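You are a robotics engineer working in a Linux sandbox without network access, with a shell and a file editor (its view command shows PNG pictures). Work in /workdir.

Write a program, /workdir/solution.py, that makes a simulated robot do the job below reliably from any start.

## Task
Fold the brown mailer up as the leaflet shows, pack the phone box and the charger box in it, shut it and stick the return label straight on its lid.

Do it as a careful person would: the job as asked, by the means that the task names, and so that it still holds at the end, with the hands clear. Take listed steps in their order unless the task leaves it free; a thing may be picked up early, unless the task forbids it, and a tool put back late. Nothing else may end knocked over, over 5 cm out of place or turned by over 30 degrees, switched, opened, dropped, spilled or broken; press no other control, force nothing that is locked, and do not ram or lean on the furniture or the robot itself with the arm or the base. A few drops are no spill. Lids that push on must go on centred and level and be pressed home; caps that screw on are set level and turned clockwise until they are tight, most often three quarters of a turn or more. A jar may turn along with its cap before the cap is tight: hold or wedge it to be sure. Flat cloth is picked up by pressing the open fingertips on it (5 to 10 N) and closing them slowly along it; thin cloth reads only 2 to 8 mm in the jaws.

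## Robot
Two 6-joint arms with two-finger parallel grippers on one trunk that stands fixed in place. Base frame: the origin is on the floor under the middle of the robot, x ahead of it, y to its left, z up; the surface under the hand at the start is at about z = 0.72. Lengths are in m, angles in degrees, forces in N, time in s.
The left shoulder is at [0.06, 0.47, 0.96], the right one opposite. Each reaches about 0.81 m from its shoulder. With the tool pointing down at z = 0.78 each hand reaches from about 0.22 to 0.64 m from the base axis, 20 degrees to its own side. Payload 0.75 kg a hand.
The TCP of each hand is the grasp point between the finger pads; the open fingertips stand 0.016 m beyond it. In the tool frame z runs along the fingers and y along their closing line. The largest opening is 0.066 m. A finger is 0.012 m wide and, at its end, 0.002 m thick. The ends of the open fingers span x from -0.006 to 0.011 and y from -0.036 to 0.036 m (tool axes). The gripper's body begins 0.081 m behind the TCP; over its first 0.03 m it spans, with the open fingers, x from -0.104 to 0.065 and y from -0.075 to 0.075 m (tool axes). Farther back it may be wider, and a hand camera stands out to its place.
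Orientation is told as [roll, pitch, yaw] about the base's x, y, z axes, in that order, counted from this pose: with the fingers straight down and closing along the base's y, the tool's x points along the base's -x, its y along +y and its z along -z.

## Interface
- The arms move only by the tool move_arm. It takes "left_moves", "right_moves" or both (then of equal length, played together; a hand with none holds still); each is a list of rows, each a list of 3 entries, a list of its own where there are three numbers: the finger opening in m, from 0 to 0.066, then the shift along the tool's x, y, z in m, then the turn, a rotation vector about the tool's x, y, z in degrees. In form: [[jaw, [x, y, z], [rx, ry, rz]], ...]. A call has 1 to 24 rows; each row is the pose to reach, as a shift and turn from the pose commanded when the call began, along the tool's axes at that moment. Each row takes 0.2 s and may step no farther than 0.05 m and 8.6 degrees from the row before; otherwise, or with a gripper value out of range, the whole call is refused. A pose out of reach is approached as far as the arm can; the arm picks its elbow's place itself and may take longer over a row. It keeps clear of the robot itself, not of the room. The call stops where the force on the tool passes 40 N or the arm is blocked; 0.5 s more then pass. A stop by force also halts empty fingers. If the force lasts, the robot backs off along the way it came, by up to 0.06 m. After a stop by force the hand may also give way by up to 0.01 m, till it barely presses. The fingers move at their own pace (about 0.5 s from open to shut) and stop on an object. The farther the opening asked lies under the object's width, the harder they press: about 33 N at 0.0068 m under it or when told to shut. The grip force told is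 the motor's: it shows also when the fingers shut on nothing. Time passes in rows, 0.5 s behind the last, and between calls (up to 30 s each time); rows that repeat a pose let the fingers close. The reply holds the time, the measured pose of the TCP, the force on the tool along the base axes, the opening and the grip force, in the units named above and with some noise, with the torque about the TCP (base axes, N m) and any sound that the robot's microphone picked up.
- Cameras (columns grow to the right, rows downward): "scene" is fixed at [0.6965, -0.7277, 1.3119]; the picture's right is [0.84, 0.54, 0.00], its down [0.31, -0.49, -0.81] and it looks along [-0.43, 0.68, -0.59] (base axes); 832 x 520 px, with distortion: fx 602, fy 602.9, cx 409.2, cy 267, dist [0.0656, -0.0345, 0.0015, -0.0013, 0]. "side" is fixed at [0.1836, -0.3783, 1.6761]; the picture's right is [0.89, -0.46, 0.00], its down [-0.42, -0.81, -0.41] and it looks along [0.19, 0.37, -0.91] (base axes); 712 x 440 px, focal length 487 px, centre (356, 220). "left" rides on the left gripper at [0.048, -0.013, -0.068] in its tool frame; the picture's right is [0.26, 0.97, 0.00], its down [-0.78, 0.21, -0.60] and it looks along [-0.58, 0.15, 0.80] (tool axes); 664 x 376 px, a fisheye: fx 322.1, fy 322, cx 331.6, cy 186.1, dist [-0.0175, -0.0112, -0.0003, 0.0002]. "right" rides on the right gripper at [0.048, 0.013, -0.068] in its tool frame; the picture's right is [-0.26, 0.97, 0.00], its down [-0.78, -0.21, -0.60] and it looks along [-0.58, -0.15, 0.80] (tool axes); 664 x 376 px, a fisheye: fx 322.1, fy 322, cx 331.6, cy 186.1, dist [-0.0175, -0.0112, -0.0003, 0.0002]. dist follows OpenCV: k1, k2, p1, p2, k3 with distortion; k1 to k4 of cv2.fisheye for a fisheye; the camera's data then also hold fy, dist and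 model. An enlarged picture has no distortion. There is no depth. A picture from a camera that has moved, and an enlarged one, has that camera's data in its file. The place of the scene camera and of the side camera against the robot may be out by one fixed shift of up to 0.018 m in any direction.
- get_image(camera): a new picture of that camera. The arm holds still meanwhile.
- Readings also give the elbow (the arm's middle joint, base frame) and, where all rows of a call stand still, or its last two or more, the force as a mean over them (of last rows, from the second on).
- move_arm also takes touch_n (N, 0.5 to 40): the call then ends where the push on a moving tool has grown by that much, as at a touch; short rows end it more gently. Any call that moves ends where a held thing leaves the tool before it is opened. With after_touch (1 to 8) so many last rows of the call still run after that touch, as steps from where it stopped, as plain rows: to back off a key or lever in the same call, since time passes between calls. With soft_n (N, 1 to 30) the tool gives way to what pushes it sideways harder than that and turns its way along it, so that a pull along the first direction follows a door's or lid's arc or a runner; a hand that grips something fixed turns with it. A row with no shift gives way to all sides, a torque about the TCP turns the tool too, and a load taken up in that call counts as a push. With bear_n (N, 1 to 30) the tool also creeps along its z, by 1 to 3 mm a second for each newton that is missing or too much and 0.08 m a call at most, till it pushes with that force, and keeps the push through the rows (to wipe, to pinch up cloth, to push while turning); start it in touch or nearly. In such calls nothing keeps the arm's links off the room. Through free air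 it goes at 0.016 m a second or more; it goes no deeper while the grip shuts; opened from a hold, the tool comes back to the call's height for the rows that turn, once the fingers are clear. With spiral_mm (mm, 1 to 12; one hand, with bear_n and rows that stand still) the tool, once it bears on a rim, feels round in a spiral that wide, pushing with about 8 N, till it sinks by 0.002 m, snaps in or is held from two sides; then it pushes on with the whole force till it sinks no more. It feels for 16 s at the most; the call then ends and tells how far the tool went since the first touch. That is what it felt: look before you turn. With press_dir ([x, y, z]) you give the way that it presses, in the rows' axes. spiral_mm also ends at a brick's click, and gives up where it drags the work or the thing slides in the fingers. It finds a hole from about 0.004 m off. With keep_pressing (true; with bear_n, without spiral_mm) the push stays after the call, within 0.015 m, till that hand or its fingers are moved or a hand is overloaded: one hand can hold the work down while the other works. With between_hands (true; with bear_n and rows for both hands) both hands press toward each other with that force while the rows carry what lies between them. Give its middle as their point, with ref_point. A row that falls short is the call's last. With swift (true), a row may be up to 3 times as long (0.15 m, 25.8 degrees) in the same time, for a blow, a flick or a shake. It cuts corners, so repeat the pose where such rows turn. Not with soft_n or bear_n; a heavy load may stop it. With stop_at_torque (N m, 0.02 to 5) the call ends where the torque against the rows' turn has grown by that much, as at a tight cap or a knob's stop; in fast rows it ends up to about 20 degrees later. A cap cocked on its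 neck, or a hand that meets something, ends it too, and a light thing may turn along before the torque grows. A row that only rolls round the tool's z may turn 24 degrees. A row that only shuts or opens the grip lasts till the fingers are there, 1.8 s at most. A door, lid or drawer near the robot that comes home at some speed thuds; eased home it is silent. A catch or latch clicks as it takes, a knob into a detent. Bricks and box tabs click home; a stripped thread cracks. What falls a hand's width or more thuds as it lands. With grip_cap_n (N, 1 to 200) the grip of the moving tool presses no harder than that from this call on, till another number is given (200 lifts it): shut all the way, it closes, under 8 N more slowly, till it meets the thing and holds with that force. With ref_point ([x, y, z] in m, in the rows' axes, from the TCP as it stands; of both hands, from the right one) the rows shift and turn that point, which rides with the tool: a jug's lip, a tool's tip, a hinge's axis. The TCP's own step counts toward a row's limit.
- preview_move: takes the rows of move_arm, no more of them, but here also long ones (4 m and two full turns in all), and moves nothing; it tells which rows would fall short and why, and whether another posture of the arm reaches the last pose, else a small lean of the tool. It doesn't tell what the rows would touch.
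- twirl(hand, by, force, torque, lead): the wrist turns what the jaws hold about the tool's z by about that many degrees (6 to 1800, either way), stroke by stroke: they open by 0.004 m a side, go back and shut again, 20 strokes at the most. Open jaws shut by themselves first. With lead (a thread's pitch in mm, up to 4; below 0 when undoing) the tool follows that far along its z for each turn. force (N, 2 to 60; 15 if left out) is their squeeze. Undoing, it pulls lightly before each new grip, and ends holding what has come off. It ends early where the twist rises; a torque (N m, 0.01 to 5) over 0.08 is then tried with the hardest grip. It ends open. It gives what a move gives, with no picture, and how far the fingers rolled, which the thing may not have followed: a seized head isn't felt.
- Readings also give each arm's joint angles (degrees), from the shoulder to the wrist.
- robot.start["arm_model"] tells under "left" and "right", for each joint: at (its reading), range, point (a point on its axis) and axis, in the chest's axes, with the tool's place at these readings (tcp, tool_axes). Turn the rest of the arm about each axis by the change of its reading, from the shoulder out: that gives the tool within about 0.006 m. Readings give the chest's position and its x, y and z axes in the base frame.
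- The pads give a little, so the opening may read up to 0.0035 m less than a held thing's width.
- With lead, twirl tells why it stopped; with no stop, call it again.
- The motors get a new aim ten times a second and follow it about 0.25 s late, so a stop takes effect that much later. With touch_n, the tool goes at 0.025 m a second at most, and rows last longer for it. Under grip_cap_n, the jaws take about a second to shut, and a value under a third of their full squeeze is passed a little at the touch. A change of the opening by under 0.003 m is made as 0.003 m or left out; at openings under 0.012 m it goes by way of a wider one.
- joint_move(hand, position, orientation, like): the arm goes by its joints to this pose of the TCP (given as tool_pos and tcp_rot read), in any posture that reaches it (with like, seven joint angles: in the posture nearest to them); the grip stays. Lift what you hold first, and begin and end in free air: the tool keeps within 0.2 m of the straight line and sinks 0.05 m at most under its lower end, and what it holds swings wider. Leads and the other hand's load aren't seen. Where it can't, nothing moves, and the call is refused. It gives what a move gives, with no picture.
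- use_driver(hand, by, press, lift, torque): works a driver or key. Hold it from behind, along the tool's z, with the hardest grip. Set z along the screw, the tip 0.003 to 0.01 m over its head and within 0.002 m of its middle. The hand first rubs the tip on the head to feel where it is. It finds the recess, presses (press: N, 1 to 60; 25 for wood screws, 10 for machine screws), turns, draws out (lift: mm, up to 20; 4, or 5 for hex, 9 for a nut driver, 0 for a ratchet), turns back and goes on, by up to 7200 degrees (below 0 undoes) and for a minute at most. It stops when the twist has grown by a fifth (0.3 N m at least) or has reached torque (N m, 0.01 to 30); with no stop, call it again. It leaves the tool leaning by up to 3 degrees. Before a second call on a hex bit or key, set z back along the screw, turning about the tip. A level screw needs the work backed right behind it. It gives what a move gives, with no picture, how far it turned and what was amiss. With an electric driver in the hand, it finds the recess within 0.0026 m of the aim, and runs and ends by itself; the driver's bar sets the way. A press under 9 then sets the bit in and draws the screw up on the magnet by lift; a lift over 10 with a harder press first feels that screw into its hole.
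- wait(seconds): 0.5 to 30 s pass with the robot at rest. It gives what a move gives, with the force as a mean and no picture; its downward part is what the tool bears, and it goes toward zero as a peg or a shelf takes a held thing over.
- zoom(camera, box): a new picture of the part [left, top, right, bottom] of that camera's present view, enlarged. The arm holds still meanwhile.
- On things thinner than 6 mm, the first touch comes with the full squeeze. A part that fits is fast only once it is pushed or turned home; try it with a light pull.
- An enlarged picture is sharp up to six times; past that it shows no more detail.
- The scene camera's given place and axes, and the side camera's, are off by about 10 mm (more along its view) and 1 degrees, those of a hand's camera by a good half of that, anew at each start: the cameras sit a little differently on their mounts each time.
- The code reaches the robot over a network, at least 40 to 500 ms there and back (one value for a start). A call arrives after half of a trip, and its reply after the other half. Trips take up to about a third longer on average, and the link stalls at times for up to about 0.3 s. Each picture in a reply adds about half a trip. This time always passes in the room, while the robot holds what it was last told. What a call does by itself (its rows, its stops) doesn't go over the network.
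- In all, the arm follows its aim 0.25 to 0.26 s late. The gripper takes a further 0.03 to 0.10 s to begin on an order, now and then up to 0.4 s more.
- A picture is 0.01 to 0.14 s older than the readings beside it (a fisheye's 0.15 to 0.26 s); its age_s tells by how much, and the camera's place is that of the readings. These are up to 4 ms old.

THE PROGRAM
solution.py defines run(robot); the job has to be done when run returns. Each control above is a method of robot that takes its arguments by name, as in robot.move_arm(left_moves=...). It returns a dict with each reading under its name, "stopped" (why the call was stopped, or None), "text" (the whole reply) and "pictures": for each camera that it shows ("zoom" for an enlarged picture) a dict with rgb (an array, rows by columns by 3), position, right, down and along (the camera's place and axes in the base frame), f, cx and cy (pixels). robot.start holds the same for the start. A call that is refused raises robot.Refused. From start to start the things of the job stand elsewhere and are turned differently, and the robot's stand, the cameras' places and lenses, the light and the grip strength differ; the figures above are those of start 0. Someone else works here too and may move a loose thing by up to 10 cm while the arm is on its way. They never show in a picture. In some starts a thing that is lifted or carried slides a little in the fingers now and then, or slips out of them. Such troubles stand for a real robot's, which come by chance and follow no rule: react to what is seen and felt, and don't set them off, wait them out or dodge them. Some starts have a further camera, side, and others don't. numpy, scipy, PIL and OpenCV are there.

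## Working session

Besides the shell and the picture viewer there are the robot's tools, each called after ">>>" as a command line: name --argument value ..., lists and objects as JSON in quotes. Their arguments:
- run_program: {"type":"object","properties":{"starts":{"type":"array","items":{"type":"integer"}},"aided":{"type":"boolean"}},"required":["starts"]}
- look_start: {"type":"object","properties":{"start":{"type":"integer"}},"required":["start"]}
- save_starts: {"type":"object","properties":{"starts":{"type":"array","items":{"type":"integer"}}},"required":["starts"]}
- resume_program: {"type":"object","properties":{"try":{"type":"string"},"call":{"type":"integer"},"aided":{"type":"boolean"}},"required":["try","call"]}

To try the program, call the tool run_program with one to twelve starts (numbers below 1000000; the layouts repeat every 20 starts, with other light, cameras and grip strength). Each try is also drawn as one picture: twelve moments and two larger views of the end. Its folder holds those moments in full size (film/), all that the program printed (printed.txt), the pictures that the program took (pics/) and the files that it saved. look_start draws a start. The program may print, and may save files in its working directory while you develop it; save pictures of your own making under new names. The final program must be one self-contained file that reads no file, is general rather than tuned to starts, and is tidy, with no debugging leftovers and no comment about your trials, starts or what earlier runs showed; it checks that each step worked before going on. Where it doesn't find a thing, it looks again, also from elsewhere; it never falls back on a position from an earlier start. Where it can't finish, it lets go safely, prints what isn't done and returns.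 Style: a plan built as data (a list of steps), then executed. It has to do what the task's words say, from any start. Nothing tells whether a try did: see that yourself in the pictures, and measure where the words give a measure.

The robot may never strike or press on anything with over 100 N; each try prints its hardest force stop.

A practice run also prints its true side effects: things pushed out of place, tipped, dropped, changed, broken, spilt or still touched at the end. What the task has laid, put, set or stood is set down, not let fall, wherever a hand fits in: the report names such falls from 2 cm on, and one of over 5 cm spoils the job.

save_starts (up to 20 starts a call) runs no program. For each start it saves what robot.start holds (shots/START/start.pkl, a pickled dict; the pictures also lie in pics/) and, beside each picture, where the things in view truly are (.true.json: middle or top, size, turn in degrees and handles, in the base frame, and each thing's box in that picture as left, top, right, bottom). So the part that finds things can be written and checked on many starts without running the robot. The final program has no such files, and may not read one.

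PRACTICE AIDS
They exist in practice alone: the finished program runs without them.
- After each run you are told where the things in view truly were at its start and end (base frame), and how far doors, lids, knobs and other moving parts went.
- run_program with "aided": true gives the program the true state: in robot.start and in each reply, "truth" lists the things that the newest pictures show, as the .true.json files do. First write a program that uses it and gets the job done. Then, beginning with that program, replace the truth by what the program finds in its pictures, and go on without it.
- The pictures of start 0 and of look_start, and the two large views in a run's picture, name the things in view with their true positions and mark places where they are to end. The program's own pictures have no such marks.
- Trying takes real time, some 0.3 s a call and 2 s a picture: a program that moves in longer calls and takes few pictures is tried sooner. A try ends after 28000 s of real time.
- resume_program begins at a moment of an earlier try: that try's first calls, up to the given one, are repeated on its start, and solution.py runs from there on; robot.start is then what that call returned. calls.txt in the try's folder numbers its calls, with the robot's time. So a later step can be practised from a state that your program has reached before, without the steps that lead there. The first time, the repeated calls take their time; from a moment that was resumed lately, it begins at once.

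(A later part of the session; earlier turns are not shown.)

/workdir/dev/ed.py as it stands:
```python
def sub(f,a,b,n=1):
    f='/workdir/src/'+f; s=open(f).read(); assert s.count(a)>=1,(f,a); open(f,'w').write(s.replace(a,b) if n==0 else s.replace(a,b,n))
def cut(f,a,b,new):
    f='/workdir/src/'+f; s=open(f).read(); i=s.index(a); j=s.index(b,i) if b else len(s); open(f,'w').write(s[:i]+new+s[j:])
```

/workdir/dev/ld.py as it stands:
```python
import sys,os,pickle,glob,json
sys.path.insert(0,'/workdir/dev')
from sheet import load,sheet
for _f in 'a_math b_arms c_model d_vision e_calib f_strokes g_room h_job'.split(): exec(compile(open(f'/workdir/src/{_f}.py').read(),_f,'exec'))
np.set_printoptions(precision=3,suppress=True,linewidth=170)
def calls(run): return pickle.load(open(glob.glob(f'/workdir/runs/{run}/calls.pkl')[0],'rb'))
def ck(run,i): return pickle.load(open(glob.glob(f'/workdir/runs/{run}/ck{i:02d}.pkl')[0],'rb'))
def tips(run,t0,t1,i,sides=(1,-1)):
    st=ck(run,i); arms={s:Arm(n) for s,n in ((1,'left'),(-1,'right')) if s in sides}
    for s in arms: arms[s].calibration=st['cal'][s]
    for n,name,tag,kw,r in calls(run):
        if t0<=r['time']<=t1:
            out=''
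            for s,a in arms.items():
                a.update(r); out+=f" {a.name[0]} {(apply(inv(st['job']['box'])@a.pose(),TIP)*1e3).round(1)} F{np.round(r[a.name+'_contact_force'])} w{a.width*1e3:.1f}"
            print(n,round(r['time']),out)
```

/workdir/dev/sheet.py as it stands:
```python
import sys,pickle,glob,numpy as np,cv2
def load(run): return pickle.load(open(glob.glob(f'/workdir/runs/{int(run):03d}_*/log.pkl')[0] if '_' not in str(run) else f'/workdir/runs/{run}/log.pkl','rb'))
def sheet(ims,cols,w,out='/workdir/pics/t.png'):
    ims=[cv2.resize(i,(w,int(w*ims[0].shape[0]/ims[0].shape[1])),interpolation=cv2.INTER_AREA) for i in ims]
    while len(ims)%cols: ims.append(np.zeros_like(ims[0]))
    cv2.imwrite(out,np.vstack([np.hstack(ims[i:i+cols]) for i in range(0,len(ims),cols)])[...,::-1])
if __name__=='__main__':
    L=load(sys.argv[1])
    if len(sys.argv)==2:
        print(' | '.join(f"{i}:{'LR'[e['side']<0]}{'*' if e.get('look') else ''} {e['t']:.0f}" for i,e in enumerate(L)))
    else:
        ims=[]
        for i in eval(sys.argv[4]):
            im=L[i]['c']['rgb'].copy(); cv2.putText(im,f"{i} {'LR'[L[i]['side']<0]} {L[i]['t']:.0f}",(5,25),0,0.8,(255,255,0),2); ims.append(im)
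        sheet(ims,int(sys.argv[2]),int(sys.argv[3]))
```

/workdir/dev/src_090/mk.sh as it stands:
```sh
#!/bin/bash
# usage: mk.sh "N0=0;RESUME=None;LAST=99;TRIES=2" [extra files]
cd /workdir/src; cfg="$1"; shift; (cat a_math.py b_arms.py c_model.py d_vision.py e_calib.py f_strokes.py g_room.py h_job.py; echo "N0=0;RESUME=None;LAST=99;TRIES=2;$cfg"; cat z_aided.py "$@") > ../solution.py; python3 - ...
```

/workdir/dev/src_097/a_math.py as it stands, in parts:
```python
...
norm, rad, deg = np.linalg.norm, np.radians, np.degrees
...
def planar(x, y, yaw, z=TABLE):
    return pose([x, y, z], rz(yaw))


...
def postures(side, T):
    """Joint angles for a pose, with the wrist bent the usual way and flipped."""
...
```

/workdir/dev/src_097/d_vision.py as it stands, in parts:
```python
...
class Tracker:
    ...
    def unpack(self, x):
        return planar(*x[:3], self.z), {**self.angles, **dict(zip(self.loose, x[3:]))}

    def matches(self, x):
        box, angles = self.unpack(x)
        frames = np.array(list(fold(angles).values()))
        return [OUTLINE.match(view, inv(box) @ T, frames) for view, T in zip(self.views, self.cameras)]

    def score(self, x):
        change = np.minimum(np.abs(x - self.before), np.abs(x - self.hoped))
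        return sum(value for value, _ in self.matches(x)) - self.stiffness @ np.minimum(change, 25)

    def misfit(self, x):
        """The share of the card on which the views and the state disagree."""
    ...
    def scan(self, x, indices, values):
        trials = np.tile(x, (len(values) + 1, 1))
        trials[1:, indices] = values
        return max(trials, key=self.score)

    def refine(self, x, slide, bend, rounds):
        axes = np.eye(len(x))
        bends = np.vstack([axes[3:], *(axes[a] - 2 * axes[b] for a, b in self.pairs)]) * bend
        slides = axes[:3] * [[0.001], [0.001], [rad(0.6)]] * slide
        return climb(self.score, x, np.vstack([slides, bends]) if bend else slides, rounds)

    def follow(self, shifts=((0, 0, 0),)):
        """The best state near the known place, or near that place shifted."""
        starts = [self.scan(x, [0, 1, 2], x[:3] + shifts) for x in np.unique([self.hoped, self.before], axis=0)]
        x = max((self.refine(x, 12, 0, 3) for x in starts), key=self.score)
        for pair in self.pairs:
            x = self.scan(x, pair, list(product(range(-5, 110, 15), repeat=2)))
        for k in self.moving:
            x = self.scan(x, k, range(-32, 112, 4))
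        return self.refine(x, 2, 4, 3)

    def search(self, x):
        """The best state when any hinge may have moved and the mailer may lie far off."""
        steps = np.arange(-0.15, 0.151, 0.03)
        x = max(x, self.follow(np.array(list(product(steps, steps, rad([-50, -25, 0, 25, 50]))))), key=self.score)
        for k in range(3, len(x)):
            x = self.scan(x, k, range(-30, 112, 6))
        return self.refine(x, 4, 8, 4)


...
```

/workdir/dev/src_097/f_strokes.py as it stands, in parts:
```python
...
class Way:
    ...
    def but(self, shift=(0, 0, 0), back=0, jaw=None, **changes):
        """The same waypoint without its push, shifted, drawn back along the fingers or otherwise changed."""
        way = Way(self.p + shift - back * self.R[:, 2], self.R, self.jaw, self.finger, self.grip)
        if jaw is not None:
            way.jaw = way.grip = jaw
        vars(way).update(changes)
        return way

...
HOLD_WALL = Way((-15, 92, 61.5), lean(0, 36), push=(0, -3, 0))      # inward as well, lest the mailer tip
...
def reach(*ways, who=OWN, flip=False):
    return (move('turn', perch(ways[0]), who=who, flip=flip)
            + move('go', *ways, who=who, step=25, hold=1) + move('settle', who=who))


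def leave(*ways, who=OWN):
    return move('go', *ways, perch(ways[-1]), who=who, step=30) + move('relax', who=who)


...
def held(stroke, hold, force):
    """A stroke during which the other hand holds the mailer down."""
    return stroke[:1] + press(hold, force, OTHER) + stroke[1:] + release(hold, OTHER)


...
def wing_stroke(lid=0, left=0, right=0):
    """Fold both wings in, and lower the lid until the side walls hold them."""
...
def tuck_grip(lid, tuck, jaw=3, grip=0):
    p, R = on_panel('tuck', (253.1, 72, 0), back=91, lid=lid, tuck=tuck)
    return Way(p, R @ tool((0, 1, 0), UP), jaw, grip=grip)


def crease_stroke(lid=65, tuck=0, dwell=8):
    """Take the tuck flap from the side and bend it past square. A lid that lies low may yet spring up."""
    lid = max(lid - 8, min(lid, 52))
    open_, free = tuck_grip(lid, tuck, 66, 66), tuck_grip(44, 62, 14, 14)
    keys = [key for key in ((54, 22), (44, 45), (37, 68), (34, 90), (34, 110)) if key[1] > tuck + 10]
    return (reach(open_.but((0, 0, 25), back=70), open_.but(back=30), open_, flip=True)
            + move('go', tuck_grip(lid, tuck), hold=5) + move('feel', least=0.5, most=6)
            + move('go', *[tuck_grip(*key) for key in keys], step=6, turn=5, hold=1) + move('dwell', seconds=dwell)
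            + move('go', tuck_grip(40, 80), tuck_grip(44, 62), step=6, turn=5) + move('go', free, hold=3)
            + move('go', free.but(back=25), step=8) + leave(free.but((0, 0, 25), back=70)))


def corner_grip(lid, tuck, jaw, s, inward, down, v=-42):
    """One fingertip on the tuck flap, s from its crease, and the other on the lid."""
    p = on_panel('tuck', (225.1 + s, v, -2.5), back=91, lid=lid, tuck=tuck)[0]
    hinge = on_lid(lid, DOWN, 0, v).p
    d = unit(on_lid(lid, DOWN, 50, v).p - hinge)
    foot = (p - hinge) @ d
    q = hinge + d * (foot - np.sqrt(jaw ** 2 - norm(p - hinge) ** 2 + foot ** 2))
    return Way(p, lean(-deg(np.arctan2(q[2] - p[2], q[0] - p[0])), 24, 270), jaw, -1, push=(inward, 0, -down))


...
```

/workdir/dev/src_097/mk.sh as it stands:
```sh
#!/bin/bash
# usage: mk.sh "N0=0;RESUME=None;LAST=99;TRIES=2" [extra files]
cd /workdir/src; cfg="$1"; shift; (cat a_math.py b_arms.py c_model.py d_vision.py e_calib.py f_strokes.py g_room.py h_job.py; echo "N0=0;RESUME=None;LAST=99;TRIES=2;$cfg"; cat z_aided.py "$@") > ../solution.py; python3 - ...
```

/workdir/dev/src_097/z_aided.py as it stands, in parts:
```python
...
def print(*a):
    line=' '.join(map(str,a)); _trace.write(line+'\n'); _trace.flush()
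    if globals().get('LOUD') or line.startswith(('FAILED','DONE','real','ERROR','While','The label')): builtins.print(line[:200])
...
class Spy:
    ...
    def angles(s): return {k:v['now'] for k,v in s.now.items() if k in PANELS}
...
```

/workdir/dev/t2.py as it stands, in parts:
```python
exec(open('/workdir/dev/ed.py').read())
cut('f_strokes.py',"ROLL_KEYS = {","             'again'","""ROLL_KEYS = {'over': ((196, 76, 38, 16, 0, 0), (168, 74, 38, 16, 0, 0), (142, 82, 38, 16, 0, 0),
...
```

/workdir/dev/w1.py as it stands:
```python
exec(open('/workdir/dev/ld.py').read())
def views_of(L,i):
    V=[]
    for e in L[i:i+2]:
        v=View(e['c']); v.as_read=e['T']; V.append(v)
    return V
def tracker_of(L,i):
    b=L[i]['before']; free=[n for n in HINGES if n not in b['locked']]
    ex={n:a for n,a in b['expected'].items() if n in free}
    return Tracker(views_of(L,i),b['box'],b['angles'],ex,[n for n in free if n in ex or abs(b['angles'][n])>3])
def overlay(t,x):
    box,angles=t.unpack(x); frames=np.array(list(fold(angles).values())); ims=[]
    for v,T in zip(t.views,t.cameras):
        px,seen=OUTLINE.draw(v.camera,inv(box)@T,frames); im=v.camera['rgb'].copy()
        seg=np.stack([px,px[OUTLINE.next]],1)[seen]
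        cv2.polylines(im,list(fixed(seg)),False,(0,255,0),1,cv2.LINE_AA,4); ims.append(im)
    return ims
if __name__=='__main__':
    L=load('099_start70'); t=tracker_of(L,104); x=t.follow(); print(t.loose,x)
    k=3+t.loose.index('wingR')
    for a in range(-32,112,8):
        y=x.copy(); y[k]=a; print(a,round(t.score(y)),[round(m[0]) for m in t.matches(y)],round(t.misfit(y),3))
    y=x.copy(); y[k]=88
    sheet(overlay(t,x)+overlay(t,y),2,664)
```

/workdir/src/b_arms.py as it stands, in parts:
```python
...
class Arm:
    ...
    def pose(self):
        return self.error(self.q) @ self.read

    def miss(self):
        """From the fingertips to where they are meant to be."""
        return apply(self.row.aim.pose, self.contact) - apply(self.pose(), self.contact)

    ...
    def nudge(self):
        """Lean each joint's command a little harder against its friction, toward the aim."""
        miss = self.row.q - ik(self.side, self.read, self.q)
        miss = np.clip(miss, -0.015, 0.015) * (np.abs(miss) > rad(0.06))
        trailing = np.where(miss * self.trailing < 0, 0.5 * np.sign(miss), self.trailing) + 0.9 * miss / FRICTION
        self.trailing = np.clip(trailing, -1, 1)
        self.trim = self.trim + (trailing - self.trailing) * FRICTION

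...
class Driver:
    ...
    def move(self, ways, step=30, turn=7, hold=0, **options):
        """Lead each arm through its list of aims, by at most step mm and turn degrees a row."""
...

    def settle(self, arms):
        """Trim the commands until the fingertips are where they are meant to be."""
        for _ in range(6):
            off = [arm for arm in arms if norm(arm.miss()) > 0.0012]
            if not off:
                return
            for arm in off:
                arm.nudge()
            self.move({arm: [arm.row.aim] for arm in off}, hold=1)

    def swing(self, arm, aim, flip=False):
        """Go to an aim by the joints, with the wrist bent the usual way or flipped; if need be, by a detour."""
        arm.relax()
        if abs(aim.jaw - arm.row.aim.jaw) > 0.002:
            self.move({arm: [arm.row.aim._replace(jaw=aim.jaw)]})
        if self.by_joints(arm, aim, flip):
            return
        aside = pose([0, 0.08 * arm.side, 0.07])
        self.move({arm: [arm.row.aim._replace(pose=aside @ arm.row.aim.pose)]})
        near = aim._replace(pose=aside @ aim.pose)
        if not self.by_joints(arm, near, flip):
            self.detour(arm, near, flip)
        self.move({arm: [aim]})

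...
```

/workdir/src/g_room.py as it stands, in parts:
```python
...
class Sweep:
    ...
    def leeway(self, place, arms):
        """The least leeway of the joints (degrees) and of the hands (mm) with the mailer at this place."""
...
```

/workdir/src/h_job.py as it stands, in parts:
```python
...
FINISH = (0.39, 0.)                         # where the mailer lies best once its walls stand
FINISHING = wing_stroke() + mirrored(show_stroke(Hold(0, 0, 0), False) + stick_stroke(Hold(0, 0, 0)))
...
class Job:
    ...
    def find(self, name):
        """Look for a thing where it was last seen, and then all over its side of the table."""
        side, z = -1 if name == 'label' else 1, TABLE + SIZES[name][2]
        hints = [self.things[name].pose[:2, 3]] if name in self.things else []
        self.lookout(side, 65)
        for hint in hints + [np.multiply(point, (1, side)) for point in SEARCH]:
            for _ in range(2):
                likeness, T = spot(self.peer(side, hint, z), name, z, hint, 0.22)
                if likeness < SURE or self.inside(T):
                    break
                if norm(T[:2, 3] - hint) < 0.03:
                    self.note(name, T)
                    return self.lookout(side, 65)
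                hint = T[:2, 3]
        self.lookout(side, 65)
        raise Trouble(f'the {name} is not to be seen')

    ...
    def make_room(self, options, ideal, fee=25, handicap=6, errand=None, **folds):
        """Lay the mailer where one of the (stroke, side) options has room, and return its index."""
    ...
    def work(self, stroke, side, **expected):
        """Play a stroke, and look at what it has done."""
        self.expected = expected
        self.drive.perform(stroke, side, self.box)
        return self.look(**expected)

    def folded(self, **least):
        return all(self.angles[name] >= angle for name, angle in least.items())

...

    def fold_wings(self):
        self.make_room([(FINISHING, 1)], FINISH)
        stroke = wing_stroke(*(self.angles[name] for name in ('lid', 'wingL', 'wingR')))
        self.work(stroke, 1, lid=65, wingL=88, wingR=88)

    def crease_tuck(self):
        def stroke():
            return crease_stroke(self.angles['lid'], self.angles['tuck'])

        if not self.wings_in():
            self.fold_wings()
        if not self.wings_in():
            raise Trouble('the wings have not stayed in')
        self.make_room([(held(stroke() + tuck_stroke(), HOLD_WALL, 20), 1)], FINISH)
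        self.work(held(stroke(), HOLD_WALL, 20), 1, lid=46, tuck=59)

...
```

```bash
cd /workdir; cp -r src dev/src_099; cat > /tmp/e.py <<'EOF'
exec(open('/workdir/dev/ed.py').read())
cut('b_arms.py','    def settle(self, arms):','    def swing(', '''    def settle(self, arms):
        """Trim the commands until the fingertips are where they are meant to be, or are plainly blocked."""
        misses = []
        for _ in range(6):
            off = [arm for arm in arms if norm(arm.miss()) > 0.0012]
            misses.append(max(norm(arm.miss()) for arm in arms))
            if not off or len(misses) > 2 and min(misses[-3:]) > max(0.003, 0.8 * misses[-3]):
                return
            for arm in off:
                arm.nudge()
            self.move({arm: [arm.row.aim] for arm in off}, hold=1)

''')
sub('d_vision.py','''    def refine(self, x, slide, bend, rounds):''','''    def swing(self, x, k, step):
        """Try one hinge at all its angles. Only an ear stays bent backward."""
        return self.scan(x, k, range(-32 if 'ear' in self.loose[k - 3] else -8, 112, step))

    def refine(self, x, slide, bend, rounds):''')
sub('d_vision.py','x = self.scan(x, k, range(-32, 112, 4))','x = self.swing(x, k, 4)')
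sub('d_vision.py','x = self.scan(x, k, range(-30, 112, 6))','x = self.swing(x, k, 6)')
cut('f_strokes.py','def crease_stroke(','def corner_grip(','''def flap_stroke(lid, tuck, there, back):
    """Take the tuck flap from the side, and lead it there and back through (lid, tuck) angles."""
    lid = max(lid - 8, min(lid, 52))        # a lid that lies low may yet spring up
    open_, free = tuck_grip(lid, tuck, 66, 66), tuck_grip(*back[-1], 14, 14)
    return (reach(open_.but((0, 0, 25), back=70), open_.but(back=30), open_, flip=True)
            + move('go', tuck_grip(lid, tuck), hold=5) + move('feel', least=0.5, most=6)
            + move('go', *[tuck_grip(*key) for key in there], step=6, turn=5, hold=1) + move('dwell', seconds=8)
            + move('go', *[tuck_grip(*key) for key in back], step=6, turn=5) + move('go', free, hold=3)
            + move('go', free.but(back=25), step=8) + leave(free.but((0, 0, 25), back=70)))


def reopen_stroke(lid, tuck):
    """Bend the lid back, so that it stands open again."""
    keys = [(angle, tuck) for angle in range(50, -21, -10) if angle < lid - 8]
    return flap_stroke(lid, tuck, keys, [(angle, tuck) for angle in (-10, 0, 10)])


def crease_stroke(lid, tuck):
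    """Bend the tuck flap past square."""
    keys = [key for key in ((54, 22), (44, 45), (37, 68), (34, 90), (34, 110)) if key[1] > tuck + 10]
    return flap_stroke(lid, tuck, keys, [(40, 80), (44, 62)])


''')
cut('h_job.py','    def fold_wings(self):','    def crease_tuck(','''    def fold_wings(self):
        self.make_room([(FINISHING, 1)], FINISH)
        if self.folded(lid=30):
            stroke = held(reopen_stroke(self.angles['lid'], self.angles['tuck']), HOLD_WALL, 20)
            self.work(stroke, 1, lid=15, wingL=35, wingR=35)
        stroke = wing_stroke(*(self.angles[name] for name in ('lid', 'wingL', 'wingR')))
        self.work(stroke, 1, lid=65, wingL=88, wingR=88)

''')
EOF
python3 /tmp/e.py; cat > dev/x_reopen.py <<'EOF'
def PREP(job):
    job.angles['wingR']=40.
    return 14
EOF
grep -E "^1[45] " runs/099_start70/trace.txt runs/099_start61/trace.txt; ls runs/099_start61; cd src; ./mk.sh "RESUME=[('099_start61',15)];LAST=15;TRIES=3;LOUD=1" ../dev/x_reopen.py
```

```text
runs/099_start70/trace.txt:14 fold the wings in @823
runs/099_start61/trace.txt:14 fold the wings in @704
runs/099_start61/trace.txt:15 crease the tuck flap @746
calls.pkl
calls.txt
ck00.pkl
ck01.pkl
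ck02.pkl
ck03.pkl
ck04.pkl
ck05.pkl
ck06.pkl
ck07.pkl
ck08.pkl
ck09.pkl
ck10.pkl
ck11.pkl
ck12.pkl
ck13.pkl
ck14.pkl
ck15.pkl
ck16.pkl
ck17.pkl
ck18.pkl
ck19.pkl
film
film.png
log.pkl
pics
printed.txt
solution.py
trace.txt
```

>>> resume_program --try "099_start61" --call 746 --aided true

```text
start 61: the program ran to its end; ended at 1408 s after 55 calls; force stops 0; side effects: none; picture: runs/100_start61/film.png
truly, at the start (base frame, m): brown mailer middle [0.282, -0.057, 0.721], turned -65.0 degrees; phone box middle [0.543, 0.196, 0.729], turned -96.0 degrees; brown mailer inside top [0.286, -0.056, 0.723], turned -65.0 degrees; charger box middle [0.353, 0.224, 0.729], turned -21.0 degrees; return label middle [0.373, -0.357, 0.795], turned -66.0 degrees; brown mailer left lid wing middle [0.392, 0.113, 0.721], turned to 0.0 degrees (shut 90.0, open 0.0); brown mailer right wall top middle [0.349, -0.203, 0.721], turned to 0.0 degrees (shut 90.0, open 0.0); brown mailer right inner wall middle [0.363, -0.233, 0.721], turned to 0.0 degrees (shut 90.0, open 0.0); brown mailer right outer wall middle [0.335, -0.173, 0.721], turned to -0.0 degrees (shut 90.0, open 0.0); brown mailer right back ear middle [0.409, -0.131, 0.721], turned to 0.0 degrees (shut 90.0, open 0.0); label feeder middle [0.412, -0.34, 0.757], turned -66.0 degrees; brown mailer left back ear middle [0.309, 0.087, 0.721], turned to 0.0 degrees (shut 90.0, open 0.0); brown mailer lid middle [0.437, 0.014, 0.721], turned to -0.0 degrees (shut 90.0, open 0.0); brown mailer right front ear middle [0.255, -0.201, 0.721], turned to -0.0 degrees (shut 90.0, open 0.0); brown mailer tuck flap middle [0.51, 0.048, 0.721], turned to -0.0 degrees (shut 90.0, open 0.0); brown mailer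 back wall middle [0.36, -0.021, 0.721], turned to -0.0 degrees (shut 90.0, open 0.0)
truly, at the end (base frame, m): brown mailer middle [0.402, 0.0, 0.721], turned -81.0 degrees; phone box middle [0.411, 0.002, 0.732], turned -81.0 degrees; brown mailer inside top [0.406, 0.001, 0.723], turned -81.0 degrees; charger box middle [0.399, 0.004, 0.75], turned -80.0 degrees; return label middle [0.373, -0.357, 0.795], turned -66.0 degrees; label feeder middle [0.412, -0.34, 0.757], turned -66.0 degrees; brown mailer left lid wing middle [0.389, 0.087, 0.805], turned to 87.5 degrees (shut 90.0, open 0.0); brown mailer right lid wing middle [0.418, -0.086, 0.805], turned to 87.5 degrees (shut 90.0, open 0.0); brown mailer left wall top middle [0.386, 0.094, 0.781], turned to 90.0 degrees (shut 90.0, open 0.0); brown mailer right wall top middle [0.417, -0.094, 0.78], turned to 93.1 degrees (shut 90.0, open 0.0); brown mailer left outer wall middle [0.386, 0.097, 0.751], turned to 89.5 degrees (shut 90.0, open 0.0); brown mailer right outer wall middle [0.418, -0.097, 0.751], turned to 89.5 degrees (shut 90.0, open 0.0); brown mailer left inner wall middle [0.387, 0.09, 0.752], turned to 89.3 degrees (shut 90.0, open 0.0); brown mailer left front ear middle [0.355, 0.089, 0.75], turned to 89.5 degrees (shut 90.0, open 0.0); brown mailer left back ear middle [0.417, 0.099, 0.75], turned to 89.5 degrees (shut 90.0, open 0.0); brown mailer right inner wall middle [0.416, -0.09, 0.751], turned to 86.2 degrees (shut 90.0, open 0.0)
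truly, parts that move: brown mailer left lid wing turns from 90 (shut) to 0 (open) degrees: 0 at the start, -0.9 to 97.1 on the way, 87.5 at the end; brown mailer right wall top turns from 90 (shut) to 0 (open) degrees: 0 at the start, -0.1 to 97.9 on the way, 93.1 at the end; brown mailer right inner wall turns from 90 (shut) to 0 (open) degrees: 0 at the start, 0 to 111.4 on the way, 86.2 at the end; brown mailer right outer wall turns from 90 (shut) to 0 (open) degrees: -0 at the start, -2.4 to 90.5 on the way, 89.5 at the end; brown mailer right back ear turns from 90 (shut) to 0 (open) degrees: 0 at the start, -20.5 to 172 on the way, 89.5 at the end; brown mailer left back ear turns from 90 (shut) to 0 (open) degrees: 0 at the start, -29.1 to 172 on the way, 89.5 at the end; brown mailer lid turns from 90 (shut) to 0 (open) degrees: -0 at the start, -6.1 to 88 on the way, 44.2 at the end; brown mailer right front ear turns from 90 (shut) to 0 (open) degrees: -0 at the start, -26.3 to 165.4 on the way, 89.5 at the end
14 fold the wings in @747
  plan 21 opt0 [ 0.399 -0.005] 9 tow=None gap 99 margin 0 lee 10 things 2
While trying to fold the wings in: a pose is out of the left arm's reach
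    at [('fold_wings', 2034), ('work', 1812), ('perform', 462)] call 758 t 1325 #0
  1349s #2 lid=70 wingR=81 | moved [-1  0] 0 
15 crease the tuck flap @774
  plan 3 opt0 [ 0.398 -0.005] 9 tow=None gap 99 margin 41 lee 18 things 2
  1408s #4 lid=45 tuck=59 wingR=86 | moved [2 0] 0 
DONE @ 801
settles [1.  1.1 0.4]
real 52
```

```bash
cd /workdir; cat > /tmp/t.py <<'EOF'
exec(open('/workdir/dev/ld.py').read())
for place in ((0.39,0,0),(0.40,0,rad(12)),(0.40,0,rad(-12))):
  for flip in (0,1):
    print(place,flip,[(a,round(leeway(postures(1,planar(*place)@tuck_grip(a,0).pose(1))[flip]))) for a in range(70,-31,-10)])
print([ (a,deg(postures(1,planar(0.39,0,0)@tuck_grip(a,0).pose(1))[1]).round()) for a in range(70,-31,-20)])
EOF
python3 /tmp/t.py
```

```text
(0.39, 0, 0) 0 [(70, 23), (60, 27), (50, 30), (40, 32), (30, 33), (20, 33), (10, 32), (0, 30), (-10, 27), (-20, 24), (-30, 20)]
(0.39, 0, 0) 1 [(70, 21), (60, 23), (50, 25), (40, 21), (30, 7), (20, 7), (10, 21), (0, 30), (-10, 27), (-20, 24), (-30, 20)]
(0.4, 0, np.float64(0.20943951023931956)) 0 [(70, 23), (60, 28), (50, 31), (40, 34), (30, 36), (20, 37), (10, 36), (0, 35), (-10, 33), (-20, 30), (-30, 27)]
(0.4, 0, np.float64(0.20943951023931956)) 1 [(70, 20), (60, 23), (50, 26), (40, 29), (30, 16), (20, 3), (10, 11), (0, 24), (-10, 33), (-20, 30), (-30, 27)]
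(0.4, 0, np.float64(-0.20943951023931956)) 0 [(70, 20), (60, 23), (50, 25), (40, 26), (30, 27), (20, 26), (10, 24), (0, 21), (-10, 17), (-20, 12), (-30, 6)]
(0.4, 0, np.float64(-0.20943951023931956)) 1 [(70, 20), (60, 21), (50, 22), (40, 10), (30, 5), (20, 19), (10, 24), (0, 21), (-10, 17), (-20, 12), (-30, 6)]
[(70, array([ 35.,  47., 122., -55., -84., 118.])), (50, array([ 33.,  40., 121., -58., -80., 145.])), (30, array([ 30.,  37., 116., -63., -77., 173.])), (10, array([  27.,   38.,  107.,  -67.,  -75., -159.])), (-10, array([  24.,   43.,   96.,  -71.,  -74., -132.])), (-30, array([  22.,   50.,   83.,  -74.,  -74., -107.]))]
```

```bash
cd /workdir; cat > /tmp/e.py <<'EOF'
exec(open('/workdir/dev/ed.py').read())
sub('f_strokes.py','def flap_stroke(lid, tuck, there, back):','def flap_stroke(lid, tuck, there, back, flip):')
sub('f_strokes.py','open_.but(back=30), open_, flip=True)\n            + move(\'go\', tuck_grip','open_.but(back=30), open_, flip=flip)\n            + move(\'go\', tuck_grip')
sub('f_strokes.py','for angle in (-10, 0, 10)])','for angle in (-10, 0, 10)], flip=False)')
sub('f_strokes.py','[(40, 80), (44, 62)])','[(40, 80), (44, 62)], flip=True)')
EOF
python3 /tmp/e.py; cd src; ./mk.sh "RESUME=[('099_start61',15)];LAST=15;TRIES=3;LOUD=1" ../dev/x_reopen.py
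```

```text
(no output)
```

>>> resume_program --try "099_start61" --call 746 --aided true

```text
start 61: the program ran to its end; ended at 1587 s after 137 calls; force stops 0; side effects: none; picture: runs/101_start61/film.png
truly, at the start (base frame, m): brown mailer middle [0.282, -0.057, 0.721], turned -65.0 degrees; phone box middle [0.543, 0.196, 0.729], turned -96.0 degrees; brown mailer inside top [0.286, -0.056, 0.723], turned -65.0 degrees; charger box middle [0.353, 0.224, 0.729], turned -21.0 degrees; return label middle [0.373, -0.357, 0.795], turned -66.0 degrees; brown mailer left lid wing middle [0.392, 0.113, 0.721], turned to 0.0 degrees (shut 90.0, open 0.0); brown mailer right wall top middle [0.349, -0.203, 0.721], turned to 0.0 degrees (shut 90.0, open 0.0); brown mailer right inner wall middle [0.363, -0.233, 0.721], turned to 0.0 degrees (shut 90.0, open 0.0); brown mailer right outer wall middle [0.335, -0.173, 0.721], turned to -0.0 degrees (shut 90.0, open 0.0); brown mailer right back ear middle [0.409, -0.131, 0.721], turned to 0.0 degrees (shut 90.0, open 0.0); label feeder middle [0.412, -0.34, 0.757], turned -66.0 degrees; brown mailer left back ear middle [0.309, 0.087, 0.721], turned to 0.0 degrees (shut 90.0, open 0.0); brown mailer lid middle [0.437, 0.014, 0.721], turned to -0.0 degrees (shut 90.0, open 0.0); brown mailer right front ear middle [0.255, -0.201, 0.721], turned to -0.0 degrees (shut 90.0, open 0.0); brown mailer tuck flap middle [0.51, 0.048, 0.721], turned to -0.0 degrees (shut 90.0, open 0.0); brown mailer back wall middle [0.36, -0.021, 0.721], turned to -0.0 degrees (shut 90.0, open 0.0)
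truly, at the end (base frame, m): brown mailer middle [0.44, -0.002, 0.721], turned -103.0 degrees; phone box middle [0.449, -0.004, 0.732], turned -103.0 degrees; charger box middle [0.438, 0.002, 0.75], turned -102.0 degrees; return label middle [0.373, -0.357, 0.795], turned -66.0 degrees; label feeder middle [0.412, -0.34, 0.757], turned -66.0 degrees; brown mailer left lid wing middle [0.462, 0.083, 0.805], turned to 87.6 degrees (shut 90.0, open 0.0); brown mailer left wall top middle [0.461, 0.091, 0.781], turned to 89.9 degrees (shut 90.0, open 0.0); brown mailer right lid wing middle [0.423, -0.088, 0.805], turned to 87.6 degrees (shut 90.0, open 0.0); brown mailer right wall top middle [0.419, -0.095, 0.78], turned to 94.1 degrees (shut 90.0, open 0.0); brown mailer left outer wall middle [0.462, 0.094, 0.751], turned to 89.5 degrees (shut 90.0, open 0.0); brown mailer left inner wall middle [0.46, 0.087, 0.752], turned to 89.4 degrees (shut 90.0, open 0.0); brown mailer right outer wall middle [0.418, -0.098, 0.751], turned to 89.5 degrees (shut 90.0, open 0.0); brown mailer right inner wall middle [0.42, -0.091, 0.751], turned to 85.2 degrees (shut 90.0, open 0.0); brown mailer right front ear middle [0.388, -0.088, 0.75], turned to 89.5 degrees (shut 90.0, open 0.0); brown mailer tuck flap middle [0.396, 0.008, 0.852], turned to 59.4 degrees (shut 90.0, open 0.0); brown mailer lid middle [0.458, -0.006, 0.819], turned to 45.4 degrees (shut 90.0, open 0.0)
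truly, parts that move: brown mailer left lid wing turns from 90 (shut) to 0 (open) degrees: 0 at the start, 0 to 96.7 on the way, 87.6 at the end; brown mailer right wall top turns from 90 (shut) to 0 (open) degrees: 0 at the start, 0 to 95.3 on the way, 94.1 at the end; brown mailer right inner wall turns from 90 (shut) to 0 (open) degrees: 0 at the start, 0 to 85.2 on the way, 85.2 at the end; brown mailer right outer wall turns from 90 (shut) to 0 (open) degrees: -0 at the start, -0 to 90.3 on the way, 89.5 at the end; brown mailer right back ear turns from 90 (shut) to 0 (open) degrees: 0 at the start, 0 to 0 on the way, 0 at the end; brown mailer left back ear turns from 90 (shut) to 0 (open) degrees: 0 at the start, 0 to 0 on the way, 0 at the end; brown mailer lid turns from 90 (shut) to 0 (open) degrees: -0 at the start, -0.3 to 88.3 on the way, 45.4 at the end; brown mailer right front ear turns from 90 (shut) to 0 (open) degrees: -0 at the start, -0 to 89.5 on the way, 89.5 at the end
14 fold the wings in @747
  plan 21 opt0 [ 0.399 -0.005] 9 tow=None gap 99 margin 0 lee 10 things 2
  1367s #0 lid=35 wingL=10 wingR=83 | moved [16 -3] -10  wingL!86 tuck!-16
While trying to fold the wings in: the left hand does not hold what it should
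    at [('fold_wings', 2036), ('work', 1812), ('perform', 462)] call 777 t 1377 #2
  1390s #4 wingL=86 wingR=87 | moved [0 0] 0  tuck!-16
  plan 9 opt0 [ 0.415 -0.005] -2 tow=None gap 99 margin 14 lee 6 things 2
  1447s #6  | moved [23 -1] -11  tuck!-18
  1528s #8 lid=66 | moved [-2  0] 0  tuck!-18
15 crease the tuck flap @856
  plan 8 opt0 [ 0.436 -0.007] -13 tow=None gap 99 margin 37 lee 13 things 2
  1586s #10 lid=46 tuck=58 | moved [1 0] -1 
DONE @ 883
settles [0.8 1.4 0.8]
real 158
```

```bash
cd /workdir; cat > /tmp/t.py <<'EOF'
__name__='x'
exec(open('/workdir/dev/w1.py').read())
L=load('101_start61'); t=tracker_of(L,0); x=t.follow(); print(t.loose,x,t.misfit(x))
k=3+t.loose.index('wingL')
for a in range(-8,112,8):
    y=x.copy(); y[k]=a; print(a,round(t.score(y)),[round(m[0]) for m in t.matches(y)],round(t.misfit(y),3))
y=x.copy(); y[k]=88
sheet(overlay(t,x)+overlay(t,y),2,664)
EOF
python3 /tmp/t.py
```

```text
['lid', 'wingL', 'wingR'] [ 0.415 -0.005 -0.023 35.    10.    83.   ] 0.0018711785789584652
-8 37019 [17829, 19330] 0.025
0 37896 [18599, 19438] 0.007
8 38773 [19289, 19624] 0.002
16 38668 [19140, 19656] 0.002
24 38647 [19104, 19654] 0.002
32 38617 [19058, 19654] 0.002
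40 38652 [19097, 19656] 0.002
48 38669 [19125, 19660] 0.002
56 38685 [19153, 19664] 0.002
64 38763 [19231, 19668] 0.002
72 38936 [19384, 19672] 0.002
80 39105 [19531, 19677] 0.002
88 39279 [19687, 19684] 0.002
96 39143 [19562, 19689] 0.002
104 39040 [19472, 19692] 0.002
```

View /workdir/pics/t.png

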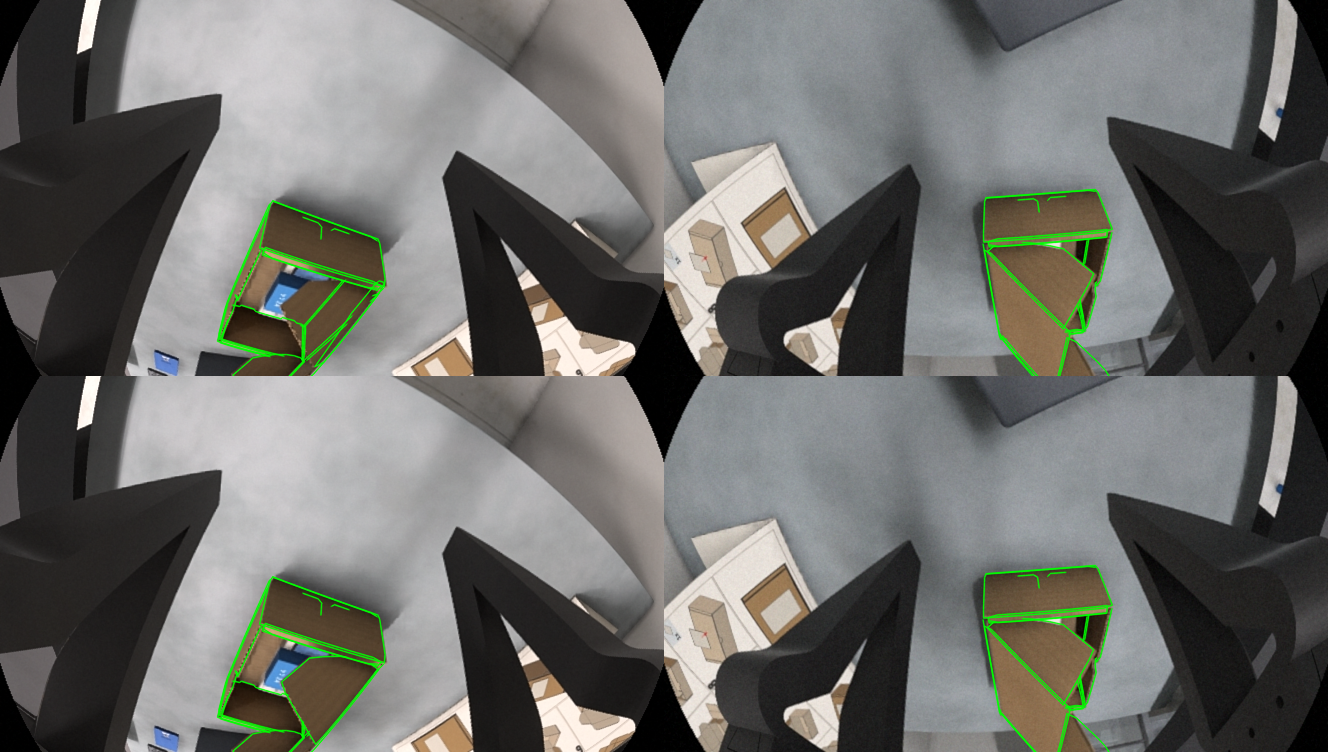

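```bash
cd /workdir; cat > /tmp/e.py <<'EOF'
exec(open('/workdir/dev/ed.py').read())
sub('d_vision.py','''        for k in self.moving:
            x = self.swing(x, k, 4)
        return self.refine(x, 2, 4, 3)
''','''        for _ in range(2):
            for k in self.moving:
                x = self.swing(x, k, 4)
            x = self.refine(x, 2, 4, 3)
        return x
''')
cut('f_strokes.py','def reopen_stroke(','def crease_stroke(','''def reopen_stroke(lid, tuck):
    """Raise the lid again, so that the wings can be taken."""
    keys = [(angle, tuck) for angle in range(50, -11, -10) if angle < lid - 8]
    return flap_stroke(lid, tuck, keys, [(angle, tuck) for angle in (5, 20)], flip=False)


''')
sub('h_job.py','if self.folded(lid=30):','if self.folded(lid=42):')
sub('h_job.py','lid=15, wingL=35, wingR=35)','lid=33, wingL=85, wingR=85)')
EOF
python3 /tmp/e.py; cat > dev/w3.py <<'EOF'
__name__='x'
exec(open('/workdir/dev/w1.py').read())
import time
cv2.setNumThreads(1)
for run in sys.argv[1:]:
    L=load(run); t0=time.time(); n=0; worst=[]
    for i,e in enumerate(L):
        if e.get('look') and e['side']>0 and e['before']['expected']:
            t=tracker_of(L,i); x=t.follow(); box,A=t.unpack(x); n+=1
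            now=set(e['now'])
            bad=[(k,round(A[k]),round(e['angles'][k]),round(e['truth'][k]['now'])) for k in t.loose if k in now and (abs(A[k]-e['truth'][k]['now'])>7 or abs(e['angles'][k]-e['truth'][k]['now'])>7)]
            if bad: print(run,i,e['tag'],'(name,new,old,true)',bad,flush=True)
    print(run,n,'looks',round((time.time()-t0)/max(n,1),1),'s each',flush=True)
EOF
(python3 dev/w3.py 101_start61 099_start70 099_start61 099_start62 099_start63 099_start73 > /tmp/o1 &  python3 dev/w3.py 099_start74 099_start77 099_start78 099_start81 099_start93 > /tmp/o2; wait); cat /tmp/o1 /tmp/o2
```

```text
101_start61 0 fold the wings in (name,new,old,true) [('wingL', 88, 10, 86)]
101_start61 5 looks 2.3 s each
099_start70 75 roll the left side over (name,new,old,true) [('topL', 100, 100, 90)]
099_start70 81 roll the right side over (name,new,old,true) [('topR', 88, 88, 80)]
099_start70 83 roll the right side over (name,new,old,true) [('innerR', 100, 100, 88)]
099_start70 104 fold the wings in (name,new,old,true) [('wingR', 88, -32, 88)]
099_start70 108 fold the wings in (name,new,old,true) [('wingR', -38, -34, 88)]
099_start70 112 fold the wings in (name,new,old,true) [('wingR', -34, -34, 88)]
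099_start70 116 fold the wings in (name,new,old,true) [('wingR', -34, -34, 88)]
099_start70 120 fold the wings in (name,new,old,true) [('wingR', -39, -35, 88)]
099_start70 20 looks 1.6 s each
099_start61 53 roll the left side over (name,new,old,true) [('topL', 95, 88, 82)]
099_start61 61 roll the right side over (name,new,old,true) [('topR', 100, 100, 81), ('innerR', 84, 84, 98)]
099_start61 63 roll the right side over (name,new,old,true) [('topR', 104, 100, 90), ('innerR', 80, 84, 89)]
099_start61 18 looks 1.5 s each
099_start62 63 roll the right side over (name,new,old,true) [('topR', 101, 101, 90)]
099_start62 86 fold the wings in (name,new,old,true) [('wingL', 79, 87, 88)]
099_start62 18 looks 1.5 s each
099_start63 54 roll the left side over (name,new,old,true) [('topL', 87, 87, 79)]
099_start63 62 roll the right side over (name,new,old,true) [('topR', 93, 93, 80)]
099_start63 18 looks 1.8 s each
099_start73 50 roll the left side over (name,new,old,true) [('topL', 90, 84, 82)]
099_start73 52 roll the left side over (name,new,old,true) [('innerL', 100, 100, 90)]
099_start73 60 roll the right side over (name,new,old,true) [('topR', 87, 87, 80)]
099_start73 62 roll the right side over (name,new,old,true) [('innerR', 100, 100, 86)]
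099_start73 18 looks 1.9 s each
099_start74 58 roll the left side over (name,new,old,true) [('topL', 96, 96, 81), ('innerL', 89, 89, 99)]
099_start74 60 roll the left side over (name,new,old,true) [('topL', 97, 97, 89)]
099_start74 68 roll the right side over (name,new,old,true) [('topR', 85, 85, 92), ('innerR', 102, 102, 87)]
099_start74 84 crease the tuck flap (name,new,old,true) [('wingR', 100, 100, 87)]
099_start74 86 tuck the flap in (name,new,old,true) [('wingR', 100, 100, 88)]
099_start74 88 shut the lid (name,new,old,true) [('wingR', 100, 100, 89)]
099_start74 19 looks 1.7 s each
099_start77 65 roll the right side over (name,new,old,true) [('innerR', 100, 100, 90)]
099_start77 18 looks 1.5 s each
099_start78 56 roll the left side over (name,new,old,true) [('front_earL', 89, 12, 90), ('topL', 90, 90, 81)]
099_start78 58 roll the left side over (name,new,old,true) [('innerL', 97, 95, 88)]
099_start78 64 roll the right side over (name,new,old,true) [('topR', 100, 100, 88)]
099_start78 18 looks 1.6 s each
099_start81 57 roll the left side over (name,new,old,true) [('innerL', 100, 100, 89)]
099_start81 63 roll the right side over (name,new,old,true) [('topR', 99, 99, 81), ('innerR', 85, 85, 98)]
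099_start81 65 roll the right side over (name,new,old,true) [('topR', 99, 99, 91)]
099_start81 18 looks 1.7 s each
099_start93 62 roll the left side over (name,new,old,true) [('topL', 92, 87, 81)]
099_start93 64 roll the left side over (name,new,old,true) [('innerL', 96, 97, 89)]
099_start93 72 roll the right side over (name,new,old,true) [('topR', 95, 95, 82)]
099_start93 21 looks 1.5 s each
```

```bash
cd /workdir; cat > dev/w4.py <<'EOF'
__name__='x'
exec(open('/workdir/dev/w1.py').read())
cv2.setNumThreads(1)
out={}
for run in sys.argv[2:]:
    L=load(run)
    for i,e in enumerate(L):
        if e.get('look') and e['side']>0 and e['before']['expected'] and e['tag'].startswith(('fold the wings','crease','tuck','shut')) and min(e['before']['angles'].values())>-25:
            t=tracker_of(L,i)
            for st in (2,5):
                t.stiffness=np.array([0,0,0]+[st if k+3 in t.moving else 6 for k in range(len(t.loose))])
                x=t.follow(); box,A=t.unpack(x)
                for k in t.loose:
                    if k in e['now']: out.setdefault((e['tag'],k.rstrip('LR'),st),[]).append(A[k]-e['truth'][k]['now'])
                out.setdefault((e['tag'],'lid value',st),[]).append(A['lid']); out.setdefault((e['tag'],'tuck value',st),[]).append(A['tuck'])
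pickle.dump(out,open(sys.argv[1],'wb'))
EOF
(python3 dev/w4.py /tmp/p1 $(ls runs | grep -E "^09[67]_") &  python3 dev/w4.py /tmp/p2 $(ls runs | grep -E "^09[59]_"); wait); python3 - <<'EOF'
import pickle,numpy as np
a,b=(pickle.load(open(f'/tmp/p{i}','rb')) for i in (1,2))
for k in sorted(a): v=np.r_[a[k],b.get(k,[])]; print(k,len(v),np.percentile(v,[0,10,50,90,100]).round())
EOF
```

```text
('crease the tuck flap', 'lid value', 2) 36 [40. 43. 46. 48. 69.]
('crease the tuck flap', 'lid value', 5) 36 [40. 43. 46. 48. 69.]
('crease the tuck flap', 'tuck value', 2) 36 [-3. 56. 58. 60. 60.]
('crease the tuck flap', 'tuck value', 5) 36 [-3. 56. 58. 60. 60.]
('crease the tuck flap', 'wing', 2) 72 [-4. -2.  0.  0. 15.]
('crease the tuck flap', 'wing', 5) 72 [-4. -2.  0.  0. 15.]
('fold the wings in', 'lid value', 2) 35 [64. 67. 70. 74. 78.]
('fold the wings in', 'lid value', 5) 35 [64. 67. 70. 74. 78.]
('fold the wings in', 'tuck value', 2) 35 [0. 0. 0. 0. 0.]
('fold the wings in', 'tuck value', 5) 35 [0. 0. 0. 0. 0.]
('fold the wings in', 'wing', 2) 70 [-10.  -6.  -2.   0.   3.]
('fold the wings in', 'wing', 5) 70 [-4. -1. -0.  0.  2.]
('shut the lid', 'lid value', 2) 34 [92. 92. 92. 92. 92.]
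('shut the lid', 'lid value', 5) 34 [91. 92. 92. 92. 92.]
('shut the lid', 'tuck value', 2) 34 [70. 73. 80. 86. 88.]
('shut the lid', 'tuck value', 5) 34 [72. 82. 88. 88. 88.]
('shut the lid', 'wing', 2) 66 [-4. -3. -1.  0. 11.]
('shut the lid', 'wing', 5) 66 [-4. -3. -1.  0. 11.]
('tuck the flap in', 'lid value', 2) 36 [40. 77. 79. 80. 82.]
('tuck the flap in', 'lid value', 5) 36 [40. 77. 79. 80. 82.]
('tuck the flap in', 'tuck value', 2) 36 [ 72.  90.  92.  96. 105.]
('tuck the flap in', 'tuck value', 5) 36 [ 72.  91.  93.  96. 104.]
('tuck the flap in', 'wing', 2) 72 [-4. -3. -1.  0. 12.]
('tuck the flap in', 'wing', 5) 72 [-4. -3. -1.  0. 12.]
```

```bash
cd /workdir; sed -e "s/e\['tag'\].startswith(('fold the wings','crease','tuck','shut'))/not e['tag'].startswith(('fold the wings','crease','tuck','shut'))/" -e "/lid value/d" -e "s/if k in e\['now'\]: out/if k in e['now'] and k in e['before']['expected']: out/" -e "s/out.setdefault((e\['tag'\],k/out.setdefault((e['tag'].split()[0],k/" -e "s/else 6 for/else 5 if st==5 else 6 for/" dev/w4.py > dev/w5.py; (python3 dev/w5.py /tmp/p1 $(ls runs | grep -E "^097_" | head -9) &  python3 dev/w5.py /tmp/p2 $(ls runs | grep -E "^099_"| head -9); wait); python3 - <<'EOF'
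import pickle,numpy as np
a,b=(pickle.load(open(f'/tmp/p{i}','rb')) for i in (1,2))
for k in sorted(a): v=np.r_[a[k],b.get(k,[])]; print(k,len(v),np.percentile(v,[0,10,50,90,100]).round())
EOF
```

```text
('fold', 'back_ear', 2) 17 [-0.  1.  2.  3.  3.]
('fold', 'back_ear', 5) 17 [-0. -0.  2.  3.  4.]
('fold', 'front_ear', 2) 36 [-1.  0.  1.  3.  4.]
('fold', 'front_ear', 5) 36 [-1. -0.  1.  3.  3.]
('lift', 'outer', 2) 36 [0. 0. 3. 4. 6.]
('lift', 'outer', 5) 36 [0. 0. 3. 4. 6.]
('loosen', 'inner', 2) 38 [-2. -1.  1.  2.  6.]
('loosen', 'inner', 5) 38 [-2. -0.  1.  2.  6.]
('raise', 'back_ear', 2) 53 [-1. -1.  1.  3.  5.]
('raise', 'back_ear', 5) 53 [-1. -1.  1.  3.  4.]
('raise', 'front_ear', 2) 54 [-2. -0.  0.  3.  5.]
('raise', 'front_ear', 5) 54 [-2. -0.  0.  3.  5.]
('roll', 'back_ear', 2) 64 [-8. -6. -3. -0.  0.]
('roll', 'back_ear', 5) 64 [-10.  -6.  -3.   0.  12.]
('roll', 'front_ear', 2) 65 [-10.  -6.  -4.  -0.   0.]
('roll', 'front_ear', 5) 65 [-6. -6. -4. -0.  0.]
('roll', 'inner', 2) 72 [-14. -10.  -0.  10.  19.]
('roll', 'inner', 5) 72 [-90.  -9.  -2.  11.  19.]
('roll', 'outer', 2) 72 [-0.  1.  2.  4.  4.]
('roll', 'outer', 5) 72 [-0.  1.  2.  4.  4.]
('roll', 'top', 2) 72 [-10.  -5.   6.  15.  19.]
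('roll', 'top', 5) 72 [-26.  -7.   7.  14.  23.]
```

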